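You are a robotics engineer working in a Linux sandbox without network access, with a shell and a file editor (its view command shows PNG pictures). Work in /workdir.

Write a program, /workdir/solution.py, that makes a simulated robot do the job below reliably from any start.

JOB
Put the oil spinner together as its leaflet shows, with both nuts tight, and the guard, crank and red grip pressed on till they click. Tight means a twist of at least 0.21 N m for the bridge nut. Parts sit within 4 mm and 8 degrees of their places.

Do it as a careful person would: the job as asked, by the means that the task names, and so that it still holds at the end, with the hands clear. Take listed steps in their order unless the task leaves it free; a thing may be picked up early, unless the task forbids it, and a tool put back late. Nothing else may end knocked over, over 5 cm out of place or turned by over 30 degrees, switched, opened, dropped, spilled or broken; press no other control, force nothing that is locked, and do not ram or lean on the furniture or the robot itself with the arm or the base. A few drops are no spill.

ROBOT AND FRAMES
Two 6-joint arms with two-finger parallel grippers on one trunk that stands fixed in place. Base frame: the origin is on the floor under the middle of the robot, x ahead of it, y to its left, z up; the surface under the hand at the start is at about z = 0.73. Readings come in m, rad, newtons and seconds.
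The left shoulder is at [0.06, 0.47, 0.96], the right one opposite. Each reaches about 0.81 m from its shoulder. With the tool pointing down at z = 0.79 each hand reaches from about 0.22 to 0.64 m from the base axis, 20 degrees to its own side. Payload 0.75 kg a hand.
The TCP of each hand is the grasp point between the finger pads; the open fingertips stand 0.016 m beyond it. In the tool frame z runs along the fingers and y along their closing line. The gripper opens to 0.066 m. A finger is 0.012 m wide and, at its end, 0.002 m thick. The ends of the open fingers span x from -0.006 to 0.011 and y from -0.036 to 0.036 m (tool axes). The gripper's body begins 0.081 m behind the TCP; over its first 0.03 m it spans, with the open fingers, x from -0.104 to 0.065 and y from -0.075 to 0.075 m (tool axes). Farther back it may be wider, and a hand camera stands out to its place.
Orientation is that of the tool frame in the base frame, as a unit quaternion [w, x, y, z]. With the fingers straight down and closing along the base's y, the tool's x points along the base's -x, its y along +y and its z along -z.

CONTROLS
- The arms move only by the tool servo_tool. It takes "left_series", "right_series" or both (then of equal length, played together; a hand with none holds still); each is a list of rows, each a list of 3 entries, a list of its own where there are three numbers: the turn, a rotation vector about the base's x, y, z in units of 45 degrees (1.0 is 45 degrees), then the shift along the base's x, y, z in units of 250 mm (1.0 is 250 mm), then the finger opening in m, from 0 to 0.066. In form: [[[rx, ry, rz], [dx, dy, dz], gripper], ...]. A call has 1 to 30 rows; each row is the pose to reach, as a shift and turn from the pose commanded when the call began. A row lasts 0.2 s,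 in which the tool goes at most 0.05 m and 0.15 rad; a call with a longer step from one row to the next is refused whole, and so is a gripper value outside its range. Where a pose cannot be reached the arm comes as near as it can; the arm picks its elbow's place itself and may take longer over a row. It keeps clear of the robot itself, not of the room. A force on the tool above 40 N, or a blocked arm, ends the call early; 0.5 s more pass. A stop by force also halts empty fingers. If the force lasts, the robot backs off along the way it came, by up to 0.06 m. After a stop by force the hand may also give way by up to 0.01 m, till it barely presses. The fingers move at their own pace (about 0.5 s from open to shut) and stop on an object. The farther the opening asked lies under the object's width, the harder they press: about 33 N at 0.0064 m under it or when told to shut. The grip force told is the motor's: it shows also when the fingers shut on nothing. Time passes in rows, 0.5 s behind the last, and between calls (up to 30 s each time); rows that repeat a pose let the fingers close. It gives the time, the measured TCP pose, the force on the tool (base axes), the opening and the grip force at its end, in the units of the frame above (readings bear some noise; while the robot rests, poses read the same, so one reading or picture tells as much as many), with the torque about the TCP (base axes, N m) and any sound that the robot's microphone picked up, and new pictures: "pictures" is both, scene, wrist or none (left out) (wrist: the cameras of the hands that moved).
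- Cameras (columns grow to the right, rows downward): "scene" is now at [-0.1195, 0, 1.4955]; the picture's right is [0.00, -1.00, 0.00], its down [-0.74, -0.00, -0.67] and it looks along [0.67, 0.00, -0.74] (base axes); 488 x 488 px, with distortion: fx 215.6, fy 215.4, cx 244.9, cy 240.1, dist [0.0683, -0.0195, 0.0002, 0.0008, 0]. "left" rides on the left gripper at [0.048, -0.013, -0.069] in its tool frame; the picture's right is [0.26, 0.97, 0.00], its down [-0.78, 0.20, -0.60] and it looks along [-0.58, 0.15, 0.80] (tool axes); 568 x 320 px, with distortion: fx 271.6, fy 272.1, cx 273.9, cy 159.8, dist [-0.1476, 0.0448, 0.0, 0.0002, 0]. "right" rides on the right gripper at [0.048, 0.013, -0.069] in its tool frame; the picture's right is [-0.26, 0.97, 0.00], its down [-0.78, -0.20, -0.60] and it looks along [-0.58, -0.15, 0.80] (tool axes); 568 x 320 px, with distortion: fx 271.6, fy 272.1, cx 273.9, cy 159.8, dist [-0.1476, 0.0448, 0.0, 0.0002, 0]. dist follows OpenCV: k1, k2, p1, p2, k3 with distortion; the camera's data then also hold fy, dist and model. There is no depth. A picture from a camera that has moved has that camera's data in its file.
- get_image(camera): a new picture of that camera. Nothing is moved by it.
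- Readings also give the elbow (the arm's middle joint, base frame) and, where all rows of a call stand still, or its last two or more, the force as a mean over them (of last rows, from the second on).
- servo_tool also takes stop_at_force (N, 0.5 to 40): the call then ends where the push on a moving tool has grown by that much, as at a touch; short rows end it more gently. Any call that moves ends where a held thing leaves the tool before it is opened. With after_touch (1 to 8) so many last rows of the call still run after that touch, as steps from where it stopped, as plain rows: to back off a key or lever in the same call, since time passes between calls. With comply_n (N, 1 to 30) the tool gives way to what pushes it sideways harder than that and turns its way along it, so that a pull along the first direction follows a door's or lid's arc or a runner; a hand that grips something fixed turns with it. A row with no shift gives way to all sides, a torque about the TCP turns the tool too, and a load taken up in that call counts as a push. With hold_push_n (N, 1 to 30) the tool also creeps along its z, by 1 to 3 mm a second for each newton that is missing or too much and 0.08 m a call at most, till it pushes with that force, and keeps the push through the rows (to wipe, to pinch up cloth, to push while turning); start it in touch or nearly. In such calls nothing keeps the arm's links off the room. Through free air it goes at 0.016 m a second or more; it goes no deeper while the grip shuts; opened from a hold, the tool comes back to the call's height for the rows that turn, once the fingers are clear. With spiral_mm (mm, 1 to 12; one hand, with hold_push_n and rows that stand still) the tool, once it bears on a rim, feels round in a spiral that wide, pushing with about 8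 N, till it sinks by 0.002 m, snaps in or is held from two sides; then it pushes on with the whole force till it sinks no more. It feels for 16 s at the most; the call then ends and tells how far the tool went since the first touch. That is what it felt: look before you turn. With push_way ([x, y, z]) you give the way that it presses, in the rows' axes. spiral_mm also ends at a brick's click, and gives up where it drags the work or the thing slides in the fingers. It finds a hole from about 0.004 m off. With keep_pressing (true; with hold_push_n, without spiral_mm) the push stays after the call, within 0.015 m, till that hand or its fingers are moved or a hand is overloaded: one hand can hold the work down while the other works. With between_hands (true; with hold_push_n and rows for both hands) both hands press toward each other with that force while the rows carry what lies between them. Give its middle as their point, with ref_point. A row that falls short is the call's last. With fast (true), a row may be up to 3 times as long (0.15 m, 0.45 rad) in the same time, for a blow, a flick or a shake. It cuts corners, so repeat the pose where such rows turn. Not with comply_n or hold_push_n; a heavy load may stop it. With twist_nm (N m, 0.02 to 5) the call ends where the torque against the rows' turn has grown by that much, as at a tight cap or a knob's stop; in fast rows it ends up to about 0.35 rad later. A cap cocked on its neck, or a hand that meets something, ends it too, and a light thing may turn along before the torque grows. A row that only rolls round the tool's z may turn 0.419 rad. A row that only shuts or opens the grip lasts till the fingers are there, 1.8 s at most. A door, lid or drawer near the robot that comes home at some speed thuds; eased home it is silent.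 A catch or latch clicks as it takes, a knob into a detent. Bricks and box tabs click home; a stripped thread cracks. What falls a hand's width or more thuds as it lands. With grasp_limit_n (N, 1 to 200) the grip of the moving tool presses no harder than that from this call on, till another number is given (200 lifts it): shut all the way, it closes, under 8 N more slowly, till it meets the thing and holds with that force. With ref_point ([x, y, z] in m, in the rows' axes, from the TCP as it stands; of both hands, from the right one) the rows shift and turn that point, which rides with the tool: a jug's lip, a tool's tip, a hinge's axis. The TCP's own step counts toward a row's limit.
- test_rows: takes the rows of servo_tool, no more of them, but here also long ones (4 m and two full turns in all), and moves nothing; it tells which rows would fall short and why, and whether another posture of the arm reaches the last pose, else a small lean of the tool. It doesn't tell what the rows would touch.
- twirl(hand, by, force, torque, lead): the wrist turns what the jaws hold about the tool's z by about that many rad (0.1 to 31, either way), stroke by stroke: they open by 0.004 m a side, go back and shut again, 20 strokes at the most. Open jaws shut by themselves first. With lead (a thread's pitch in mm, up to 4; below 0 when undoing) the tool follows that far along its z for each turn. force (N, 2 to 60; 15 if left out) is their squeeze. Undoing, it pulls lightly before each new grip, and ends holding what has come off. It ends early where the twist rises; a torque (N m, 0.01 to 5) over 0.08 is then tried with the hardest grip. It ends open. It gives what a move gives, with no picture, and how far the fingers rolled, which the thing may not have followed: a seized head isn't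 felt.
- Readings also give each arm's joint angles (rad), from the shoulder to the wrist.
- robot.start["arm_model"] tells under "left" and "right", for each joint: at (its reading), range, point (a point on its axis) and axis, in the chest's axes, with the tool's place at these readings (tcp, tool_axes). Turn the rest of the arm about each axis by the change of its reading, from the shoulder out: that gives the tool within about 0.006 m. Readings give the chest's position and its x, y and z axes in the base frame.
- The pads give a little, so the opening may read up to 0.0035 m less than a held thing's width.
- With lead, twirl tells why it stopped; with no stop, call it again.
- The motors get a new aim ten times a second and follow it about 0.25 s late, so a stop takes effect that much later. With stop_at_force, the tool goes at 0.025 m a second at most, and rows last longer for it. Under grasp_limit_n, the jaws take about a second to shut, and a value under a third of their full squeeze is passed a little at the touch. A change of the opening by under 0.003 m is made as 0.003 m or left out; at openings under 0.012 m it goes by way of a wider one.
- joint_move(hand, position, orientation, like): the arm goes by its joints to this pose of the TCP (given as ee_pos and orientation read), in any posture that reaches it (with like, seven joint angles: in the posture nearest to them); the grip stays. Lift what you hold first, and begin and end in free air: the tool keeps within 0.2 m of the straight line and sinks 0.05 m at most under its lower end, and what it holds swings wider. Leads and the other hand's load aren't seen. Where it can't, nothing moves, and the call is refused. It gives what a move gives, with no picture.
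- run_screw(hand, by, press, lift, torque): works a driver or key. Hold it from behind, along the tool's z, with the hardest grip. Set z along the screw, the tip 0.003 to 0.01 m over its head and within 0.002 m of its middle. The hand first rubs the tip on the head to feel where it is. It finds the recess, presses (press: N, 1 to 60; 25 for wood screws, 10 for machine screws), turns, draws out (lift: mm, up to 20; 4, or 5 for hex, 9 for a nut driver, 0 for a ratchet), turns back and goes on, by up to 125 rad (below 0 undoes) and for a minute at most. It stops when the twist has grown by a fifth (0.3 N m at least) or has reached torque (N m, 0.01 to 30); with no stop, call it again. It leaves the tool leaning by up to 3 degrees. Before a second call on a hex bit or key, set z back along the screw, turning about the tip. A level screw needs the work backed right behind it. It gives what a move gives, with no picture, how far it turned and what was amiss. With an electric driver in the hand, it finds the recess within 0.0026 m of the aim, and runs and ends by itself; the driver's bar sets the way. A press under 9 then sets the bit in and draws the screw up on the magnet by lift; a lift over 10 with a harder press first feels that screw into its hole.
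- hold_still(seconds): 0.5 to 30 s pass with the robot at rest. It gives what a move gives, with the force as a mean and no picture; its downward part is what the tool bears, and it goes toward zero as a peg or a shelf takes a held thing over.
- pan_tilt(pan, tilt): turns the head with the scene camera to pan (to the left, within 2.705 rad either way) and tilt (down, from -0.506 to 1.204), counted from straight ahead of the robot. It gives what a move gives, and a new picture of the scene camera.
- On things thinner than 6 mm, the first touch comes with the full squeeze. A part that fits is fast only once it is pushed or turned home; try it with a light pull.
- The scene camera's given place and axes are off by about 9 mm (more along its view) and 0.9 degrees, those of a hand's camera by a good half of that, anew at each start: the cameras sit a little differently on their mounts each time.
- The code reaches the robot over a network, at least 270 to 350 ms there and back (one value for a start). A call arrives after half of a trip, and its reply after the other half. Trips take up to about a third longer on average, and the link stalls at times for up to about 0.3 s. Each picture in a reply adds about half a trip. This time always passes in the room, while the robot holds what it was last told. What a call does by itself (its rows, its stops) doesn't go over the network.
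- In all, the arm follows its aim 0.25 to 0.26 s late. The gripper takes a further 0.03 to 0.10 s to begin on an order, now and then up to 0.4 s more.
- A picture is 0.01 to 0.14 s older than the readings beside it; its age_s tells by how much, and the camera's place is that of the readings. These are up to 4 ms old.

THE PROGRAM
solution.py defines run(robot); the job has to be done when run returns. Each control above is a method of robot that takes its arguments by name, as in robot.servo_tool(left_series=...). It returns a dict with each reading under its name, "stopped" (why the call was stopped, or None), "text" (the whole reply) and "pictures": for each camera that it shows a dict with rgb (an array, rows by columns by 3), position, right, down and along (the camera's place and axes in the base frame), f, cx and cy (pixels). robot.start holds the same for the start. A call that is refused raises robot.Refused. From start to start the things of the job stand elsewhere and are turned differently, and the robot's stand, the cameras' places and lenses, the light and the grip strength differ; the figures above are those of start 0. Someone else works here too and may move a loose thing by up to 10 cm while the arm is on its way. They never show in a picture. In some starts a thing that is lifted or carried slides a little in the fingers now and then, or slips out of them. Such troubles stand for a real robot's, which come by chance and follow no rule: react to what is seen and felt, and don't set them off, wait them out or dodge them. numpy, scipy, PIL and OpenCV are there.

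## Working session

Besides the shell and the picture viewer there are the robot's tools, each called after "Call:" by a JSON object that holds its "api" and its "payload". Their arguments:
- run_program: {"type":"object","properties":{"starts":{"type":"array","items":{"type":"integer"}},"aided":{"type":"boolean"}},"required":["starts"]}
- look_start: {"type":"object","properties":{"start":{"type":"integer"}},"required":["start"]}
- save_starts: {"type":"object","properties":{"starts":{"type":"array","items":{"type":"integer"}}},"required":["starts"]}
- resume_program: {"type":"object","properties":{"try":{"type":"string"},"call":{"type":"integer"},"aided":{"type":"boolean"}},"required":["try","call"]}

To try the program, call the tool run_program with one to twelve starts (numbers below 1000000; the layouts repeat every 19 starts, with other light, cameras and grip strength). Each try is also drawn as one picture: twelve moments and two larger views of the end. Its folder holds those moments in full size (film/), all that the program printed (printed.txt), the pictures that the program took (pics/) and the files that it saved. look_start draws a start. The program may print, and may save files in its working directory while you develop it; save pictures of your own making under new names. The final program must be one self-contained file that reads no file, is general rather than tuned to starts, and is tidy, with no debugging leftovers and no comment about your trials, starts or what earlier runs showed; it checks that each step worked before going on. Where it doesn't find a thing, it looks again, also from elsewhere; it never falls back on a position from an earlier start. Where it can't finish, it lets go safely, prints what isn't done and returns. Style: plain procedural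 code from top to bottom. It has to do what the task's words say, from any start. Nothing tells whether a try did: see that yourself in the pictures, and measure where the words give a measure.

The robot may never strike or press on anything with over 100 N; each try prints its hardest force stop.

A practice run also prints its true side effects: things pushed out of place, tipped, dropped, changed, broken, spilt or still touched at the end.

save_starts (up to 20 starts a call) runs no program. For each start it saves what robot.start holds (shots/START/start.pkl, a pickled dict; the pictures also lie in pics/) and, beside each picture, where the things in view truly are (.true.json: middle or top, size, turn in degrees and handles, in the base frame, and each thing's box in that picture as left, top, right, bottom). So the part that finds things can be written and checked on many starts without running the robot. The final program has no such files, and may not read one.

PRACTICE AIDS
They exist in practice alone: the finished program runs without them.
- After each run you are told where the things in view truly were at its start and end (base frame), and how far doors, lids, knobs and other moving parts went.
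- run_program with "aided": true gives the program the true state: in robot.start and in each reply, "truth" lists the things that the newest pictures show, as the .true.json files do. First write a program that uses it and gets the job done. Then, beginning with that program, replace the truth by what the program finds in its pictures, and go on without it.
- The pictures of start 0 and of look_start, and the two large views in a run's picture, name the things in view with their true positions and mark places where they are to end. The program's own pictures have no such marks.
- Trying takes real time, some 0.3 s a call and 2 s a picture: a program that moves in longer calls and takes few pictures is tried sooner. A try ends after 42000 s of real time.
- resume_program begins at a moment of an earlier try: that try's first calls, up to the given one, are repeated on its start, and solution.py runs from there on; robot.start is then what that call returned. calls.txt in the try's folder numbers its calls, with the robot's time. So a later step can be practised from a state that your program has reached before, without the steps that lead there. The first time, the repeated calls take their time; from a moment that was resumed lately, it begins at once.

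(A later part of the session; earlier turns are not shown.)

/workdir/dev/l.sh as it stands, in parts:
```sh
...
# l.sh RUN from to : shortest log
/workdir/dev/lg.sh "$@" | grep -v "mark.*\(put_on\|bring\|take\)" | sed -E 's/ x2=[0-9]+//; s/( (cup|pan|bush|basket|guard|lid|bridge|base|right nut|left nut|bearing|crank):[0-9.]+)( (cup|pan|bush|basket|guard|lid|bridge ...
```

Call:
{"api": "run_program", "payload": {"starts": [76,77,78,79,80,81,82,83,84,86,88,89], "aided": true}}

```text
start 76: the program ran to its end; ended at 2498 s after 1118 calls; force stops 0; side effects: none; picture: runs/031_start76/film.png
truly, at the start (base frame, m): drip cup middle [0.434, 0.447, 0.751], turned 114.0 degrees; oil pan middle [0.273, 0.248, 0.752], turned -180.0 degrees; thrust bush middle [0.32, 0.446, 0.745], turned 177.0 degrees; spin basket middle [0.239, -0.172, 0.797], turned -167.0 degrees; spinner lid middle [0.443, -0.195, 0.75], turned -90.0 degrees; bridge bar middle [0.238, 0.02, 0.744], turned -90.0 degrees; top bearing middle [0.497, 0.422, 0.748], turned -14.0 degrees; splash guard middle [0.438, 0.265, 0.771], turned 81.0 degrees; bridge nut middle [0.248, -0.305, 0.745], turned -90.0 degrees; bridge nut middle [0.299, -0.417, 0.742], turned -20.0 degrees; crank middle [0.317, -0.289, 0.752], turned 147.0 degrees; crank grip middle [0.517, -0.344, 0.749], turned 26.0 degrees; spinner base middle [0.409, 0.02, 0.827], turned -90.0 degrees; beige work board middle [0.358, 0.02, 0.738], turned -90.0 degrees; spinner leaflet middle [0.662, 0.054, 0.863], turned -91.0 degrees
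truly, at the end (base frame, m): drip cup middle [0.338, 0.019, 0.763], turned 114.0 degrees; oil pan middle [0.421, 0.02, 0.796], turned -90.0 degrees; spin basket middle [0.434, 0.02, 0.869], turned 129.0 degrees; spinner lid middle [0.435, 0.021, 0.874], turned -130.0 degrees; bridge bar middle [0.434, 0.021, 0.896], turned -89.0 degrees; top bearing middle [0.434, 0.02, 0.901], turned -47.0 degrees; splash guard middle [0.434, 0.02, 0.835], turned 32.0 degrees; bridge nut middle [0.435, -0.068, 0.909], turned 19.0 degrees; bridge nut middle [0.433, 0.108, 0.909], turned 122.0 degrees; crank middle [0.457, 0.02, 0.93], turned -91.0 degrees; crank grip middle [0.483, 0.02, 0.945], turned 43.0 degrees; bag spout middle [0.478, -0.505, 0.763], turned -90.0 degrees; spacer sleeve middle [0.533, -0.575, 0.797], turned -90.0 degrees; ring arm middle [0.453, -0.702, 0.738], turned 0.0 degrees
bearing: the bearing is not home; looking again
bearing: the bearing is not home; looking again
the spinner is put together

start 77: the program ran to its end; ended at 2902 s after 1145 calls; force stops 0; side effects: none; picture: runs/031_start77/film.png
truly, at the start (base frame, m): drip cup middle [0.532, 0.461, 0.751], turned 121.0 degrees; oil pan middle [0.323, 0.298, 0.752], turned 180.0 degrees; thrust bush middle [0.471, 0.48, 0.745], turned 25.0 degrees; spin basket middle [0.328, -0.162, 0.797], turned 83.0 degrees; spinner lid middle [0.503, -0.159, 0.75], turned 31.0 degrees; bridge bar middle [0.288, 0.07, 0.744], turned -90.0 degrees; top bearing middle [0.418, 0.478, 0.748], turned 96.0 degrees; splash guard middle [0.501, 0.338, 0.771], turned 2.0 degrees; bridge nut middle [0.298, -0.255, 0.745], turned -90.0 degrees; bridge nut middle [0.27, -0.337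, 0.745], turned -70.0 degrees; crank middle [0.439, -0.317, 0.752], turned -89.0 degrees; crank grip middle [0.417, -0.403, 0.741], turned -169.0 degrees; beige work board middle [0.408, 0.07, 0.738], turned -90.0 degrees; spinner base middle [0.459, 0.07, 0.827], turned -90.0 degrees; spinner leaflet middle [0.714, 0.081, 0.863], turned -92.0 degrees
truly, at the end (base frame, m): drip cup middle [0.387, 0.071, 0.763], turned 133.0 degrees; oil pan middle [0.471, 0.071, 0.796], turned -91.0 degrees; spin basket middle [0.483, 0.071, 0.869], turned 89.0 degrees; spinner lid middle [0.483, 0.071, 0.874], turned 122.0 degrees; bridge bar middle [0.482, 0.07, 0.896], turned -90.0 degrees; top bearing middle [0.483, 0.071, 0.901], turned 74.0 degrees; splash guard middle [0.484, 0.071, 0.835], turned -42.0 degrees; bridge nut middle [0.484, -0.017, 0.909], turned 107.0 degrees; bridge nut middle [0.483, 0.159, 0.909], turned 165.0 degrees; crank middle [0.506, 0.07, 0.93], turned -91.0 degrees; crank grip middle [0.532, 0.07, 0.945], turned -33.0 degrees; bag spout middle [0.528, -0.455, 0.763], turned -90.0 degrees; spacer sleeve middle [0.583, -0.525, 0.797], turned -90.0 degrees; ring arm middle [0.503, -0.652, 0.738], turned 0.0 degrees
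bearing: the bearing is not home; looking again
the spinner is put together

start 78: the program did not end by itself; ended at 107 s after 44 calls; force stops 0; side effects: none; picture: runs/031_start78/film.png
truly, at the start (base frame, m): drip cup middle [0.587, 0.353, 0.751], turned -96.0 degrees; oil pan middle [0.423, 0.248, 0.752], turned 180.0 degrees; thrust bush middle [0.646, 0.369, 0.745], turned -15.0 degrees; spin basket middle [0.418, -0.185, 0.797], turned -90.0 degrees; spinner lid middle [0.568, -0.188, 0.75], turned 12.0 degrees; bridge bar middle [0.388, 0.02, 0.744], turned -90.0 degrees; top bearing middle [0.517, 0.384, 0.748], turned 73.0 degrees; splash guard middle [0.596, 0.226, 0.771], turned -81.0 degrees; bridge nut middle [0.448, -0.277, 0.745], turned 41.0 degrees; bridge nut middle [0.374, -0.367, 0.745], turned -90.0 degrees; crank middle [0.513, -0.366, 0.752], turned 71.0 degrees; crank grip middle [0.586, -0.299, 0.749], turned 144.0 degrees; beige work board middle [0.508, 0.02, 0.738], turned -90.0 degrees; spinner base middle [0.559, 0.02, 0.827], turned -90.0 degrees
truly, at the end (base frame, m): drip cup middle [0.587, 0.353, 0.751], turned -96.0 degrees; oil pan middle [0.423, 0.248, 0.752], turned 180.0 degrees; thrust bush middle [0.646, 0.369, 0.745], turned -15.0 degrees; spin basket middle [0.418, -0.185, 0.797], turned -90.0 degrees; spinner lid middle [0.568, -0.188, 0.75], turned 12.0 degrees; bridge bar middle [0.388, 0.02, 0.744], turned -90.0 degrees; top bearing middle [0.517, 0.384, 0.748], turned 73.0 degrees; splash guard middle [0.596, 0.226, 0.771], turned -81.0 degrees; bridge nut middle [0.448, -0.277, 0.745], turned 41.0 degrees; bridge nut middle [0.374, -0.367, 0.745], turned -90.0 degrees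; crank middle [0.513, -0.366, 0.752], turned 71.0 degrees; crank grip middle [0.586, -0.299, 0.749], turned 144.0 degrees; beige work board middle [0.508, 0.02, 0.738], turned -90.0 degrees; spinner base middle [0.559, 0.02, 0.827], turned -90.0 degrees; bag spout middle [0.628, -0.505, 0.763], turned -90.0 degrees; spinner leaflet middle [0.802, -0.028, 0.863], turned -92.0 degrees

start 79: the program ran to its end; ended at 2907 s after 1001 calls; force stops 0; side effects: none; picture: runs/031_start79/film.png
truly, at the start (base frame, m): drip cup middle [0.35, 0.468, 0.751], turned 87.0 degrees; oil pan middle [0.273, 0.348, 0.752], turned 180.0 degrees; thrust bush middle [0.282, 0.556, 0.742], turned -14.0 degrees; spin basket middle [0.276, -0.104, 0.797], turned -100.0 degrees; spinner lid middle [0.443, -0.095, 0.75], turned -90.0 degrees; bridge bar middle [0.238, 0.12, 0.744], turned -90.0 degrees; top bearing middle [0.508, 0.523, 0.748], turned -69.0 degrees; splash guard middle [0.451, 0.336, 0.771], turned -90.0 degrees; bridge nut middle [0.275, -0.227, 0.745], turned 2.0 degrees; bridge nut middle [0.277, -0.316, 0.743], turned -5.0 degrees; crank middle [0.385, -0.259, 0.752], turned 142.0 degrees; crank grip middle [0.497, -0.293, 0.749], turned -139.0 degrees; spinner base middle [0.409, 0.12, 0.827], turned -90.0 degrees; beige work board middle [0.358, 0.12, 0.738], turned -90.0 degrees; spinner leaflet middle [0.65, 0.132, 0.863], turned -90.0 degrees
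truly, at the end (base frame, m): drip cup middle [0.335, 0.117, 0.763], turned 88.0 degrees; oil pan middle [0.419, 0.119, 0.796], turned -89.0 degrees; spin basket middle [0.432, 0.119, 0.869], turned -70.0 degrees; spinner lid middle [0.432, 0.12, 0.874], turned -44.0 degrees; bridge bar middle [0.431, 0.119, 0.896], turned -89.0 degrees; top bearing middle [0.508, 0.523, 0.748], turned -69.0 degrees; splash guard middle [0.432, 0.119, 0.835], turned -109.0 degrees; bridge nut middle [0.433, 0.031, 0.909], turned 151.0 degrees; bridge nut middle [0.386, 0.208, 0.757], turned 81.0 degrees; crank middle [0.385, -0.259, 0.752], turned 142.0 degrees; crank grip middle [0.471, -0.22, 0.754], turned -57.0 degrees; spacer sleeve middle [0.533, -0.475, 0.797], turned -90.0 degrees; bag spout middle [0.478, -0.405, 0.763], turned -90.0 degrees; ring arm middle [0.453, -0.603, 0.738], turned 0.0 degrees
left nut: the right arm stopped short: out of reach; looking again
left nut: no hand has room to take the left nut; looking again
left nut: no hand has room to take the left nut; looking again
left nut: the left arm stopped short: out of reach; looking again
left nut: the left arm stopped short: out of reach; looking again
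left nut: no hand has room to take the left nut; looking again
left nut: no hand has room to take the left nut; looking again
left nut: no hand has room to take the left nut; looking again
giving up: the left nut does not go home
not done: left nut, bearing, crank, grip

start 80: the program ran to its end; ended at 3670 s after 1395 calls; force stops 0; side effects: none; picture: runs/031_start80/film.png
truly, at the start (base frame, m): drip cup middle [0.566, 0.304, 0.751], turned 61.0 degrees; oil pan middle [0.323, 0.198, 0.752], turned 180.0 degrees; thrust bush middle [0.286, 0.362, 0.745], turned 84.0 degrees; spin basket middle [0.318, -0.235, 0.797], turned -90.0 degrees; spinner lid middle [0.479, -0.276, 0.75], turned 178.0 degrees; bridge bar middle [0.288, -0.03, 0.744], turned -90.0 degrees; top bearing middle [0.385, 0.316, 0.748], turned 63.0 degrees; splash guard middle [0.493, 0.195, 0.771], turned -90.0 degrees; bridge nut middle [0.314, -0.326, 0.745], turned 39.0 degrees; bridge nut middle [0.285, -0.467, 0.742], turned 42.0 degrees; crank middle [0.411, -0.404, 0.752], turned 26.0 degrees; crank grip middle [0.528, -0.52, 0.741], turned 57.0 degrees; beige work board middle [0.408, -0.03, 0.738], turned -90.0 degrees; spinner base middle [0.459, -0.03, 0.827], turned -90.0 degrees
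truly, at the end (base frame, m): drip cup middle [0.387, -0.03, 0.763], turned 61.0 degrees; oil pan middle [0.471, -0.03, 0.796], turned -91.0 degrees; spin basket middle [0.483, -0.03, 0.869], turned -36.0 degrees; spinner lid middle [0.484, -0.03, 0.874], turned -115.0 degrees; bridge bar middle [0.483, -0.03, 0.896], turned -90.0 degrees; top bearing middle [0.483, -0.03, 0.901], turned 177.0 degrees; splash guard middle [0.484, -0.03, 0.835], turned -160.0 degrees; bridge nut middle [0.484, -0.118, 0.909], turned -75.0 degrees; bridge nut middle [0.483, 0.058, 0.909], turned -172.0 degrees; crank middle [0.506, -0.031, 0.93], turned -93.0 degrees; crank grip middle [0.532, -0.033, 0.945], turned 155.0 degrees; bag spout middle [0.529, -0.554, 0.763], turned -90.0 degrees; spacer sleeve middle [0.583, -0.625, 0.797], turned -90.0 degrees
grip: no hand has room to take the grip; looking again
grip: no hand has room to take the grip; looking again
grip: the grip is not where it was; looking again
grip: no hand has room to take the grip; looking again
grip: the grip is not where it was; looking again
pan: the left arm stopped short: stopped in row 5 (left hand): the held thing left the tool; the commanded pose is now the measured one; looking again
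bearing: the bearing is not home; looking again
bearing: the bearing is not home; looking again
bearing: the bearing is not home; looking again
bearing: the bearing is not home; looking again
bearing: the bearing is not home; looking again
the spinner is put together

start 81: the program ran to its end; ended at 2647 s after 1043 calls; force stops 0; side effects: none; picture: runs/031_start81/film.png
truly, at the start (base frame, m): drip cup middle [0.53, 0.393, 0.75], turned 54.0 degrees; oil pan middle [0.273, 0.198, 0.752], turned 180.0 degrees; thrust bush middle [0.296, 0.407, 0.742], turned -139.0 degrees; spin basket middle [0.268, -0.235, 0.797], turned -90.0 degrees; spinner lid middle [0.443, -0.245, 0.75], turned -90.0 degrees; bridge bar middle [0.238, -0.03, 0.744], turned -90.0 degrees; top bearing middle [0.297, 0.322, 0.748], turned 39.0 degrees; splash guard middle [0.443, 0.195, 0.771], turned -90.0 degrees; bridge nut middle [0.28, -0.412, 0.745], turned 2.0 degrees; bridge nut middle [0.288, -0.467, 0.742], turned -29.0 degrees; crank middle [0.364, -0.384, 0.752], turned -123.0 degrees; crank grip middle [0.349, -0.453, 0.749], turned -114.0 degrees; spinner base middle [0.408, -0.03, 0.827], turned -90.0 degrees; beige work board middle [0.358, -0.03, 0.738], turned -90.0 degrees; spinner leaflet middle [0.658, -0.076, 0.863], turned -85.0 degrees
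truly, at the end (base frame, m): drip cup middle [0.337, -0.03, 0.763], turned 17.0 degrees; oil pan middle [0.421, -0.031, 0.796], turned -92.0 degrees; spin basket middle [0.434, -0.031, 0.869], turned -44.0 degrees; spinner lid middle [0.434, -0.031, 0.874], turned -21.0 degrees; bridge bar middle [0.435, -0.03, 0.896], turned -90.0 degrees; top bearing middle [0.434, -0.031, 0.901], turned 156.0 degrees; splash guard middle [0.434, -0.031, 0.835], turned -33.0 degrees; bridge nut middle [0.433, -0.119, 0.909], turned -41.0 degrees; bridge nut middle [0.435, 0.057, 0.909], turned 121.0 degrees; crank middle [0.457, -0.033, 0.93], turned -94.0 degrees; crank grip middle [0.483, -0.034, 0.944], turned 78.0 degrees; bag spout middle [0.478, -0.555, 0.763], turned -90.0 degrees; spacer sleeve middle [0.533, -0.625, 0.797], turned -90.0 degrees; ring arm middle [0.453, -0.753, 0.738], turned 0.0 degrees
the spinner is put together

start 82: the program did not end by itself; ended at 109 s after 47 calls; force stops 0; side effects: none; picture: runs/031_start82/film.png
truly, at the start (base frame, m): drip cup middle [0.44, 0.507, 0.749], turned 175.0 degrees; oil pan middle [0.373, 0.298, 0.752], turned -180.0 degrees; thrust bush middle [0.566, 0.414, 0.745], turned -86.0 degrees; spin basket middle [0.355, -0.131, 0.797], turned -123.0 degrees; spinner lid middle [0.543, -0.145, 0.75], turned -90.0 degrees; bridge bar middle [0.316, 0.072, 0.744], turned -98.0 degrees; top bearing middle [0.611, 0.445, 0.748], turned -83.0 degrees; splash guard middle [0.543, 0.295, 0.771], turned -90.0 degrees; bridge nut middle [0.378, -0.253, 0.745], turned 17.0 degrees; bridge nut middle [0.391, -0.335, 0.745], turned 83.0 degrees; crank middle [0.451, -0.317, 0.752], turned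 -177.0 degrees; crank grip middle [0.645, -0.258, 0.741], turned -15.0 degrees; beige work board middle [0.458, 0.07, 0.738], turned -90.0 degrees; spinner base middle [0.509, 0.07, 0.827], turned -90.0 degrees
truly, at the end (base frame, m): drip cup middle [0.44, 0.507, 0.749], turned 175.0 degrees; oil pan middle [0.373, 0.298, 0.752], turned -180.0 degrees; thrust bush middle [0.566, 0.414, 0.745], turned -86.0 degrees; spin basket middle [0.355, -0.131, 0.797], turned -123.0 degrees; spinner lid middle [0.543, -0.145, 0.75], turned -90.0 degrees; bridge bar middle [0.316, 0.072, 0.744], turned -98.0 degrees; top bearing middle [0.611, 0.445, 0.748], turned -83.0 degrees; splash guard middle [0.543, 0.295, 0.771], turned -90.0 degrees; bridge nut middle [0.378, -0.253, 0.745], turned 17.0 degrees; bridge nut middle [0.391, -0.335, 0.745], turned 83.0 degrees; crank middle [0.451, -0.317, 0.752], turned -177.0 degrees; crank grip middle [0.645, -0.258, 0.741], turned -15.0 degrees; bag spout middle [0.578, -0.455, 0.763], turned -90.0 degrees; spacer sleeve middle [0.633, -0.525, 0.797], turned -90.0 degrees; spill dish middle [0.738, -0.485, 0.743], turned -90.0 degrees; spinner base middle [0.509, 0.07, 0.827], turned -90.0 degrees

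start 83: the program ran to its end; ended at 3077 s after 1456 calls; force stops 0; side effects: none; picture: runs/031_start83/film.png
truly, at the start (base frame, m): drip cup middle [0.57, 0.49, 0.751], turned 96.0 degrees; oil pan middle [0.423, 0.348, 0.752], turned 180.0 degrees; thrust bush middle [0.519, 0.504, 0.745], turned -142.0 degrees; spin basket middle [0.418, -0.085, 0.797], turned -90.0 degrees; spinner lid middle [0.603, -0.082, 0.75], turned 87.0 degrees; bridge bar middle [0.378, 0.091, 0.744], turned -92.0 degrees; top bearing middle [0.37, 0.492, 0.748], turned 110.0 degrees; splash guard middle [0.593, 0.345, 0.771], turned -90.0 degrees; bridge nut middle [0.423, -0.202, 0.745], turned 93.0 degrees; bridge nut middle [0.411, -0.318, 0.742], turned 74.0 degrees; crank middle [0.502, -0.263, 0.752], turned 140.0 degrees; crank grip middle [0.634, -0.274, 0.749], turned -90.0 degrees; beige work board middle [0.508, 0.12, 0.738], turned -90.0 degrees; spinner base middle [0.559, 0.12, 0.827], turned -90.0 degrees
truly, at the end (base frame, m): drip cup middle [0.486, 0.121, 0.763], turned 88.0 degrees; oil pan middle [0.57, 0.121, 0.796], turned -89.0 degrees; spin basket middle [0.583, 0.122, 0.869], turned -61.0 degrees; spinner lid middle [0.583, 0.122, 0.874], turned 165.0 degrees; bridge bar middle [0.582, 0.122, 0.896], turned -89.0 degrees; top bearing middle [0.582, 0.122, 0.901], turned -164.0 degrees; splash guard middle [0.583, 0.121, 0.835], turned -61.0 degrees; bridge nut middle [0.584, 0.034, 0.909], turned 173.0 degrees; bridge nut middle [0.582, 0.21, 0.909], turned -124.0 degrees; crank middle [0.606, 0.121, 0.93], turned -91.0 degrees; crank grip middle [0.632, 0.121, 0.945], turned -146.0 degrees
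basket: the basket is not where it was; looking again
grip: the grip is not where it was; looking again
the spinner is put together

start 84: the program ran to its end; ended at 3909 s after 1771 calls; force stops 0; side effects: none; picture: runs/031_start84/film.png
truly, at the start (base frame, m): drip cup middle [0.367, 0.411, 0.751], turned -46.0 degrees; oil pan middle [0.423, 0.248, 0.752], turned 180.0 degrees; thrust bush middle [0.656, 0.448, 0.745], turned 140.0 degrees; spin basket middle [0.418, -0.185, 0.797], turned -90.0 degrees; spinner lid middle [0.597, -0.231, 0.75], turned -2.0 degrees; bridge bar middle [0.388, 0.02, 0.744], turned -90.0 degrees; top bearing middle [0.549, 0.371, 0.748], turned -54.0 degrees; splash guard middle [0.593, 0.245, 0.771], turned -90.0 degrees; bridge nut middle [0.51, -0.34, 0.745], turned -48.0 degrees; bridge nut middle [0.574, -0.383, 0.745], turned -129.0 degrees; crank middle [0.439, -0.327, 0.752], turned 179.0 degrees; crank grip middle [0.751, -0.393, 0.741], turned -10.0 degrees; beige work board middle [0.508, 0.02, 0.738], turned -90.0 degrees; spinner base middle [0.559, 0.02, 0.827], turned -90.0 degrees
truly, at the end (base frame, m): drip cup middle [0.489, 0.017, 0.763], turned -124.0 degrees; oil pan middle [0.572, 0.015, 0.796], turned -92.0 degrees; spin basket middle [0.585, 0.013, 0.869], turned -167.0 degrees; spinner lid middle [0.585, 0.014, 0.874], turned -33.0 degrees; bridge bar middle [0.584, 0.013, 0.896], turned -92.0 degrees; top bearing middle [0.585, 0.013, 0.901], turned -33.0 degrees; splash guard middle [0.585, 0.014, 0.835], turned -163.0 degrees; bridge nut middle [0.587, 0.102, 0.909], turned -42.0 degrees; bridge nut middle [0.582, -0.074, 0.909], turned -178.0 degrees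; crank middle [0.608, 0.013, 0.93], turned -91.0 degrees; crank grip middle [0.634, 0.013, 0.945], turned 47.0 degrees
pan: the pan sticks; looking again
bearing: the bearing is not home; looking again
bearing: the bearing is not home; looking again
bearing: the bearing is not home; looking again
bearing: the bearing is not home; looking again
crank: the right arm stopped short: stopped in row 6 (right hand): the held thing left the tool; the commanded pose is now the measured one; looking again
grip: row 3 steps farther than a row can; nothing moved; looking again
the spinner is put together

start 86: the program ran to its end; ended at 3602 s after 1480 calls; force stops 0; side effects: none; picture: runs/031_start86/film.png
truly, at the start (base frame, m): drip cup middle [0.459, 0.447, 0.751], turned 85.0 degrees; oil pan middle [0.423, 0.248, 0.752], turned 180.0 degrees; thrust bush middle [0.659, 0.355, 0.745], turned 136.0 degrees; spin basket middle [0.42, -0.212, 0.797], turned 10.0 degrees; spinner lid middle [0.594, -0.222, 0.75], turned -67.0 degrees; bridge bar middle [0.404, 0.027, 0.744], turned -91.0 degrees; top bearing middle [0.373, 0.373, 0.748], turned 47.0 degrees; splash guard middle [0.593, 0.245, 0.771], turned -90.0 degrees; bridge nut middle [0.398, -0.305, 0.745], turned -90.0 degrees; bridge nut middle [0.408, -0.389, 0.745], turned 76.0 degrees; crank middle [0.517, -0.355, 0.752], turned -59.0 degrees; crank grip middle [0.623, -0.408, 0.748], turned 93.0 degrees; beige work board middle [0.508, 0.02, 0.738], turned -90.0 degrees; spinner base middle [0.559, 0.02, 0.827], turned -90.0 degrees
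truly, at the end (base frame, m): drip cup middle [0.485, 0.019, 0.763], turned 5.0 degrees; oil pan middle [0.569, 0.018, 0.796], turned -91.0 degrees; spin basket middle [0.581, 0.018, 0.869], turned -71.0 degrees; spinner lid middle [0.582, 0.017, 0.874], turned -108.0 degrees; bridge bar middle [0.581, 0.017, 0.896], turned -91.0 degrees; top bearing middle [0.581, 0.018, 0.901], turned 165.0 degrees; splash guard middle [0.582, 0.018, 0.835], turned -163.0 degrees; bridge nut middle [0.583, 0.106, 0.909], turned -132.0 degrees; bridge nut middle [0.58, -0.07, 0.909], turned -162.0 degrees; crank middle [0.604, 0.019, 0.93], turned -86.0 degrees; crank grip middle [0.63, 0.021, 0.945], turned -23.0 degrees
bearing: the bearing is not home; looking again
bearing: the bearing is not home; looking again
bearing: the bearing is not home; looking again
bearing: the bearing is not home; looking again
bearing: the bearing is not home; looking again
the spinner is put together

start 88: the program ran to its end; ended at 3131 s after 1368 calls; force stops 0; side effects: none; picture: runs/031_start88/film.png
truly, at the start (base frame, m): drip cup middle [0.614, 0.414, 0.751], turned 95.0 degrees; oil pan middle [0.423, 0.248, 0.752], turned -180.0 degrees; thrust bush middle [0.614, 0.36, 0.745], turned 167.0 degrees; spin basket middle [0.418, -0.185, 0.797], turned -90.0 degrees; spinner lid middle [0.593, -0.195, 0.75], turned -90.0 degrees; bridge bar middle [0.358, 0.01, 0.744], turned -94.0 degrees; top bearing middle [0.426, 0.462, 0.743], turned -10.0 degrees; splash guard middle [0.593, 0.245, 0.771], turned -90.0 degrees; bridge nut middle [0.473, -0.287, 0.745], turned 100.0 degrees; bridge nut middle [0.478, -0.404, 0.745], turned 6.0 degrees; crank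 middle [0.501, -0.34, 0.752], turned -90.0 degrees; crank grip middle [0.639, -0.403, 0.749], turned -72.0 degrees; beige work board middle [0.508, 0.02, 0.738], turned -90.0 degrees; spinner base middle [0.559, 0.02, 0.827], turned -90.0 degrees
truly, at the end (base frame, m): drip cup middle [0.487, 0.019, 0.763], turned 75.0 degrees; oil pan middle [0.571, 0.02, 0.796], turned -91.0 degrees; spin basket middle [0.583, 0.019, 0.869], turned 16.0 degrees; spinner lid middle [0.584, 0.019, 0.874], turned -121.0 degrees; bridge bar middle [0.583, 0.018, 0.896], turned -90.0 degrees; top bearing middle [0.583, 0.019, 0.901], turned 171.0 degrees; splash guard middle [0.584, 0.019, 0.835], turned -162.0 degrees; bridge nut middle [0.584, 0.107, 0.909], turned 136.0 degrees; bridge nut middle [0.583, -0.069, 0.909], turned -64.0 degrees; crank middle [0.606, 0.021, 0.93], turned -86.0 degrees; crank grip middle [0.632, 0.022, 0.945], turned 166.0 degrees; bag spout middle [0.628, -0.505, 0.763], turned -90.0 degrees
bearing: the bearing is not home; looking again
bearing: the bearing is not home; looking again
bearing: the bearing is not home; looking again
the spinner is put together

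start 89: the program did not end by itself; ended at 135 s after 51 calls; force stops 0; side effects: none; picture: runs/031_start89/film.png
truly, at the start (base frame, m): drip cup middle [0.517, 0.367, 0.751], turned 151.0 degrees; oil pan middle [0.423, 0.248, 0.752], turned 180.0 degrees; thrust bush middle [0.583, 0.412, 0.745], turned -110.0 degrees; spin basket middle [0.44, -0.172, 0.797], turned 21.0 degrees; spinner lid middle [0.593, -0.195, 0.75], turned -90.0 degrees; bridge bar middle [0.388, 0.02, 0.744], turned -90.0 degrees; top bearing middle [0.44, 0.499, 0.74], turned 119.0 degrees; splash guard middle [0.593, 0.245, 0.771], turned -90.0 degrees; bridge nut middle [0.406, -0.35, 0.745], turned -177.0 degrees; bridge nut middle [0.575, -0.4, 0.745], turned 101.0 degrees; crank middle [0.505, -0.345, 0.752], turned -46.0 degrees; crank grip middle [0.636, -0.338, 0.749], turned 131.0 degrees; beige work board middle [0.508, 0.02, 0.738], turned -90.0 degrees; spinner base middle [0.559, 0.02, 0.827], turned -90.0 degrees
truly, at the end (base frame, m): drip cup middle [0.517, 0.367, 0.751], turned 151.0 degrees; oil pan middle [0.423, 0.248, 0.752], turned 180.0 degrees; thrust bush middle [0.583, 0.412, 0.745], turned -110.0 degrees; spin basket middle [0.44, -0.172, 0.797], turned 21.0 degrees; spinner lid middle [0.593, -0.195, 0.75], turned -90.0 degrees; bridge bar middle [0.388, 0.02, 0.744], turned -90.0 degrees; top bearing middle [0.44, 0.499, 0.74], turned 119.0 degrees; splash guard middle [0.593, 0.245, 0.771], turned -90.0 degrees; bridge nut middle [0.406, -0.35, 0.745], turned -177.0 degrees; bridge nut middle [0.575, -0.4, 0.745], turned 101.0 degrees; crank middle [0.505, -0.345, 0.752], turned -46.0 degrees; crank grip middle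 [0.636, -0.338, 0.749], turned 131.0 degrees; beige work board middle [0.508, 0.02, 0.738], turned -90.0 degrees; spinner base middle [0.559, 0.02, 0.827], turned -90.0 degrees; bag spout middle [0.628, -0.505, 0.763], turned -90.0 degrees; spacer sleeve middle [0.683, -0.575, 0.797], turned -90.0 degrees
```

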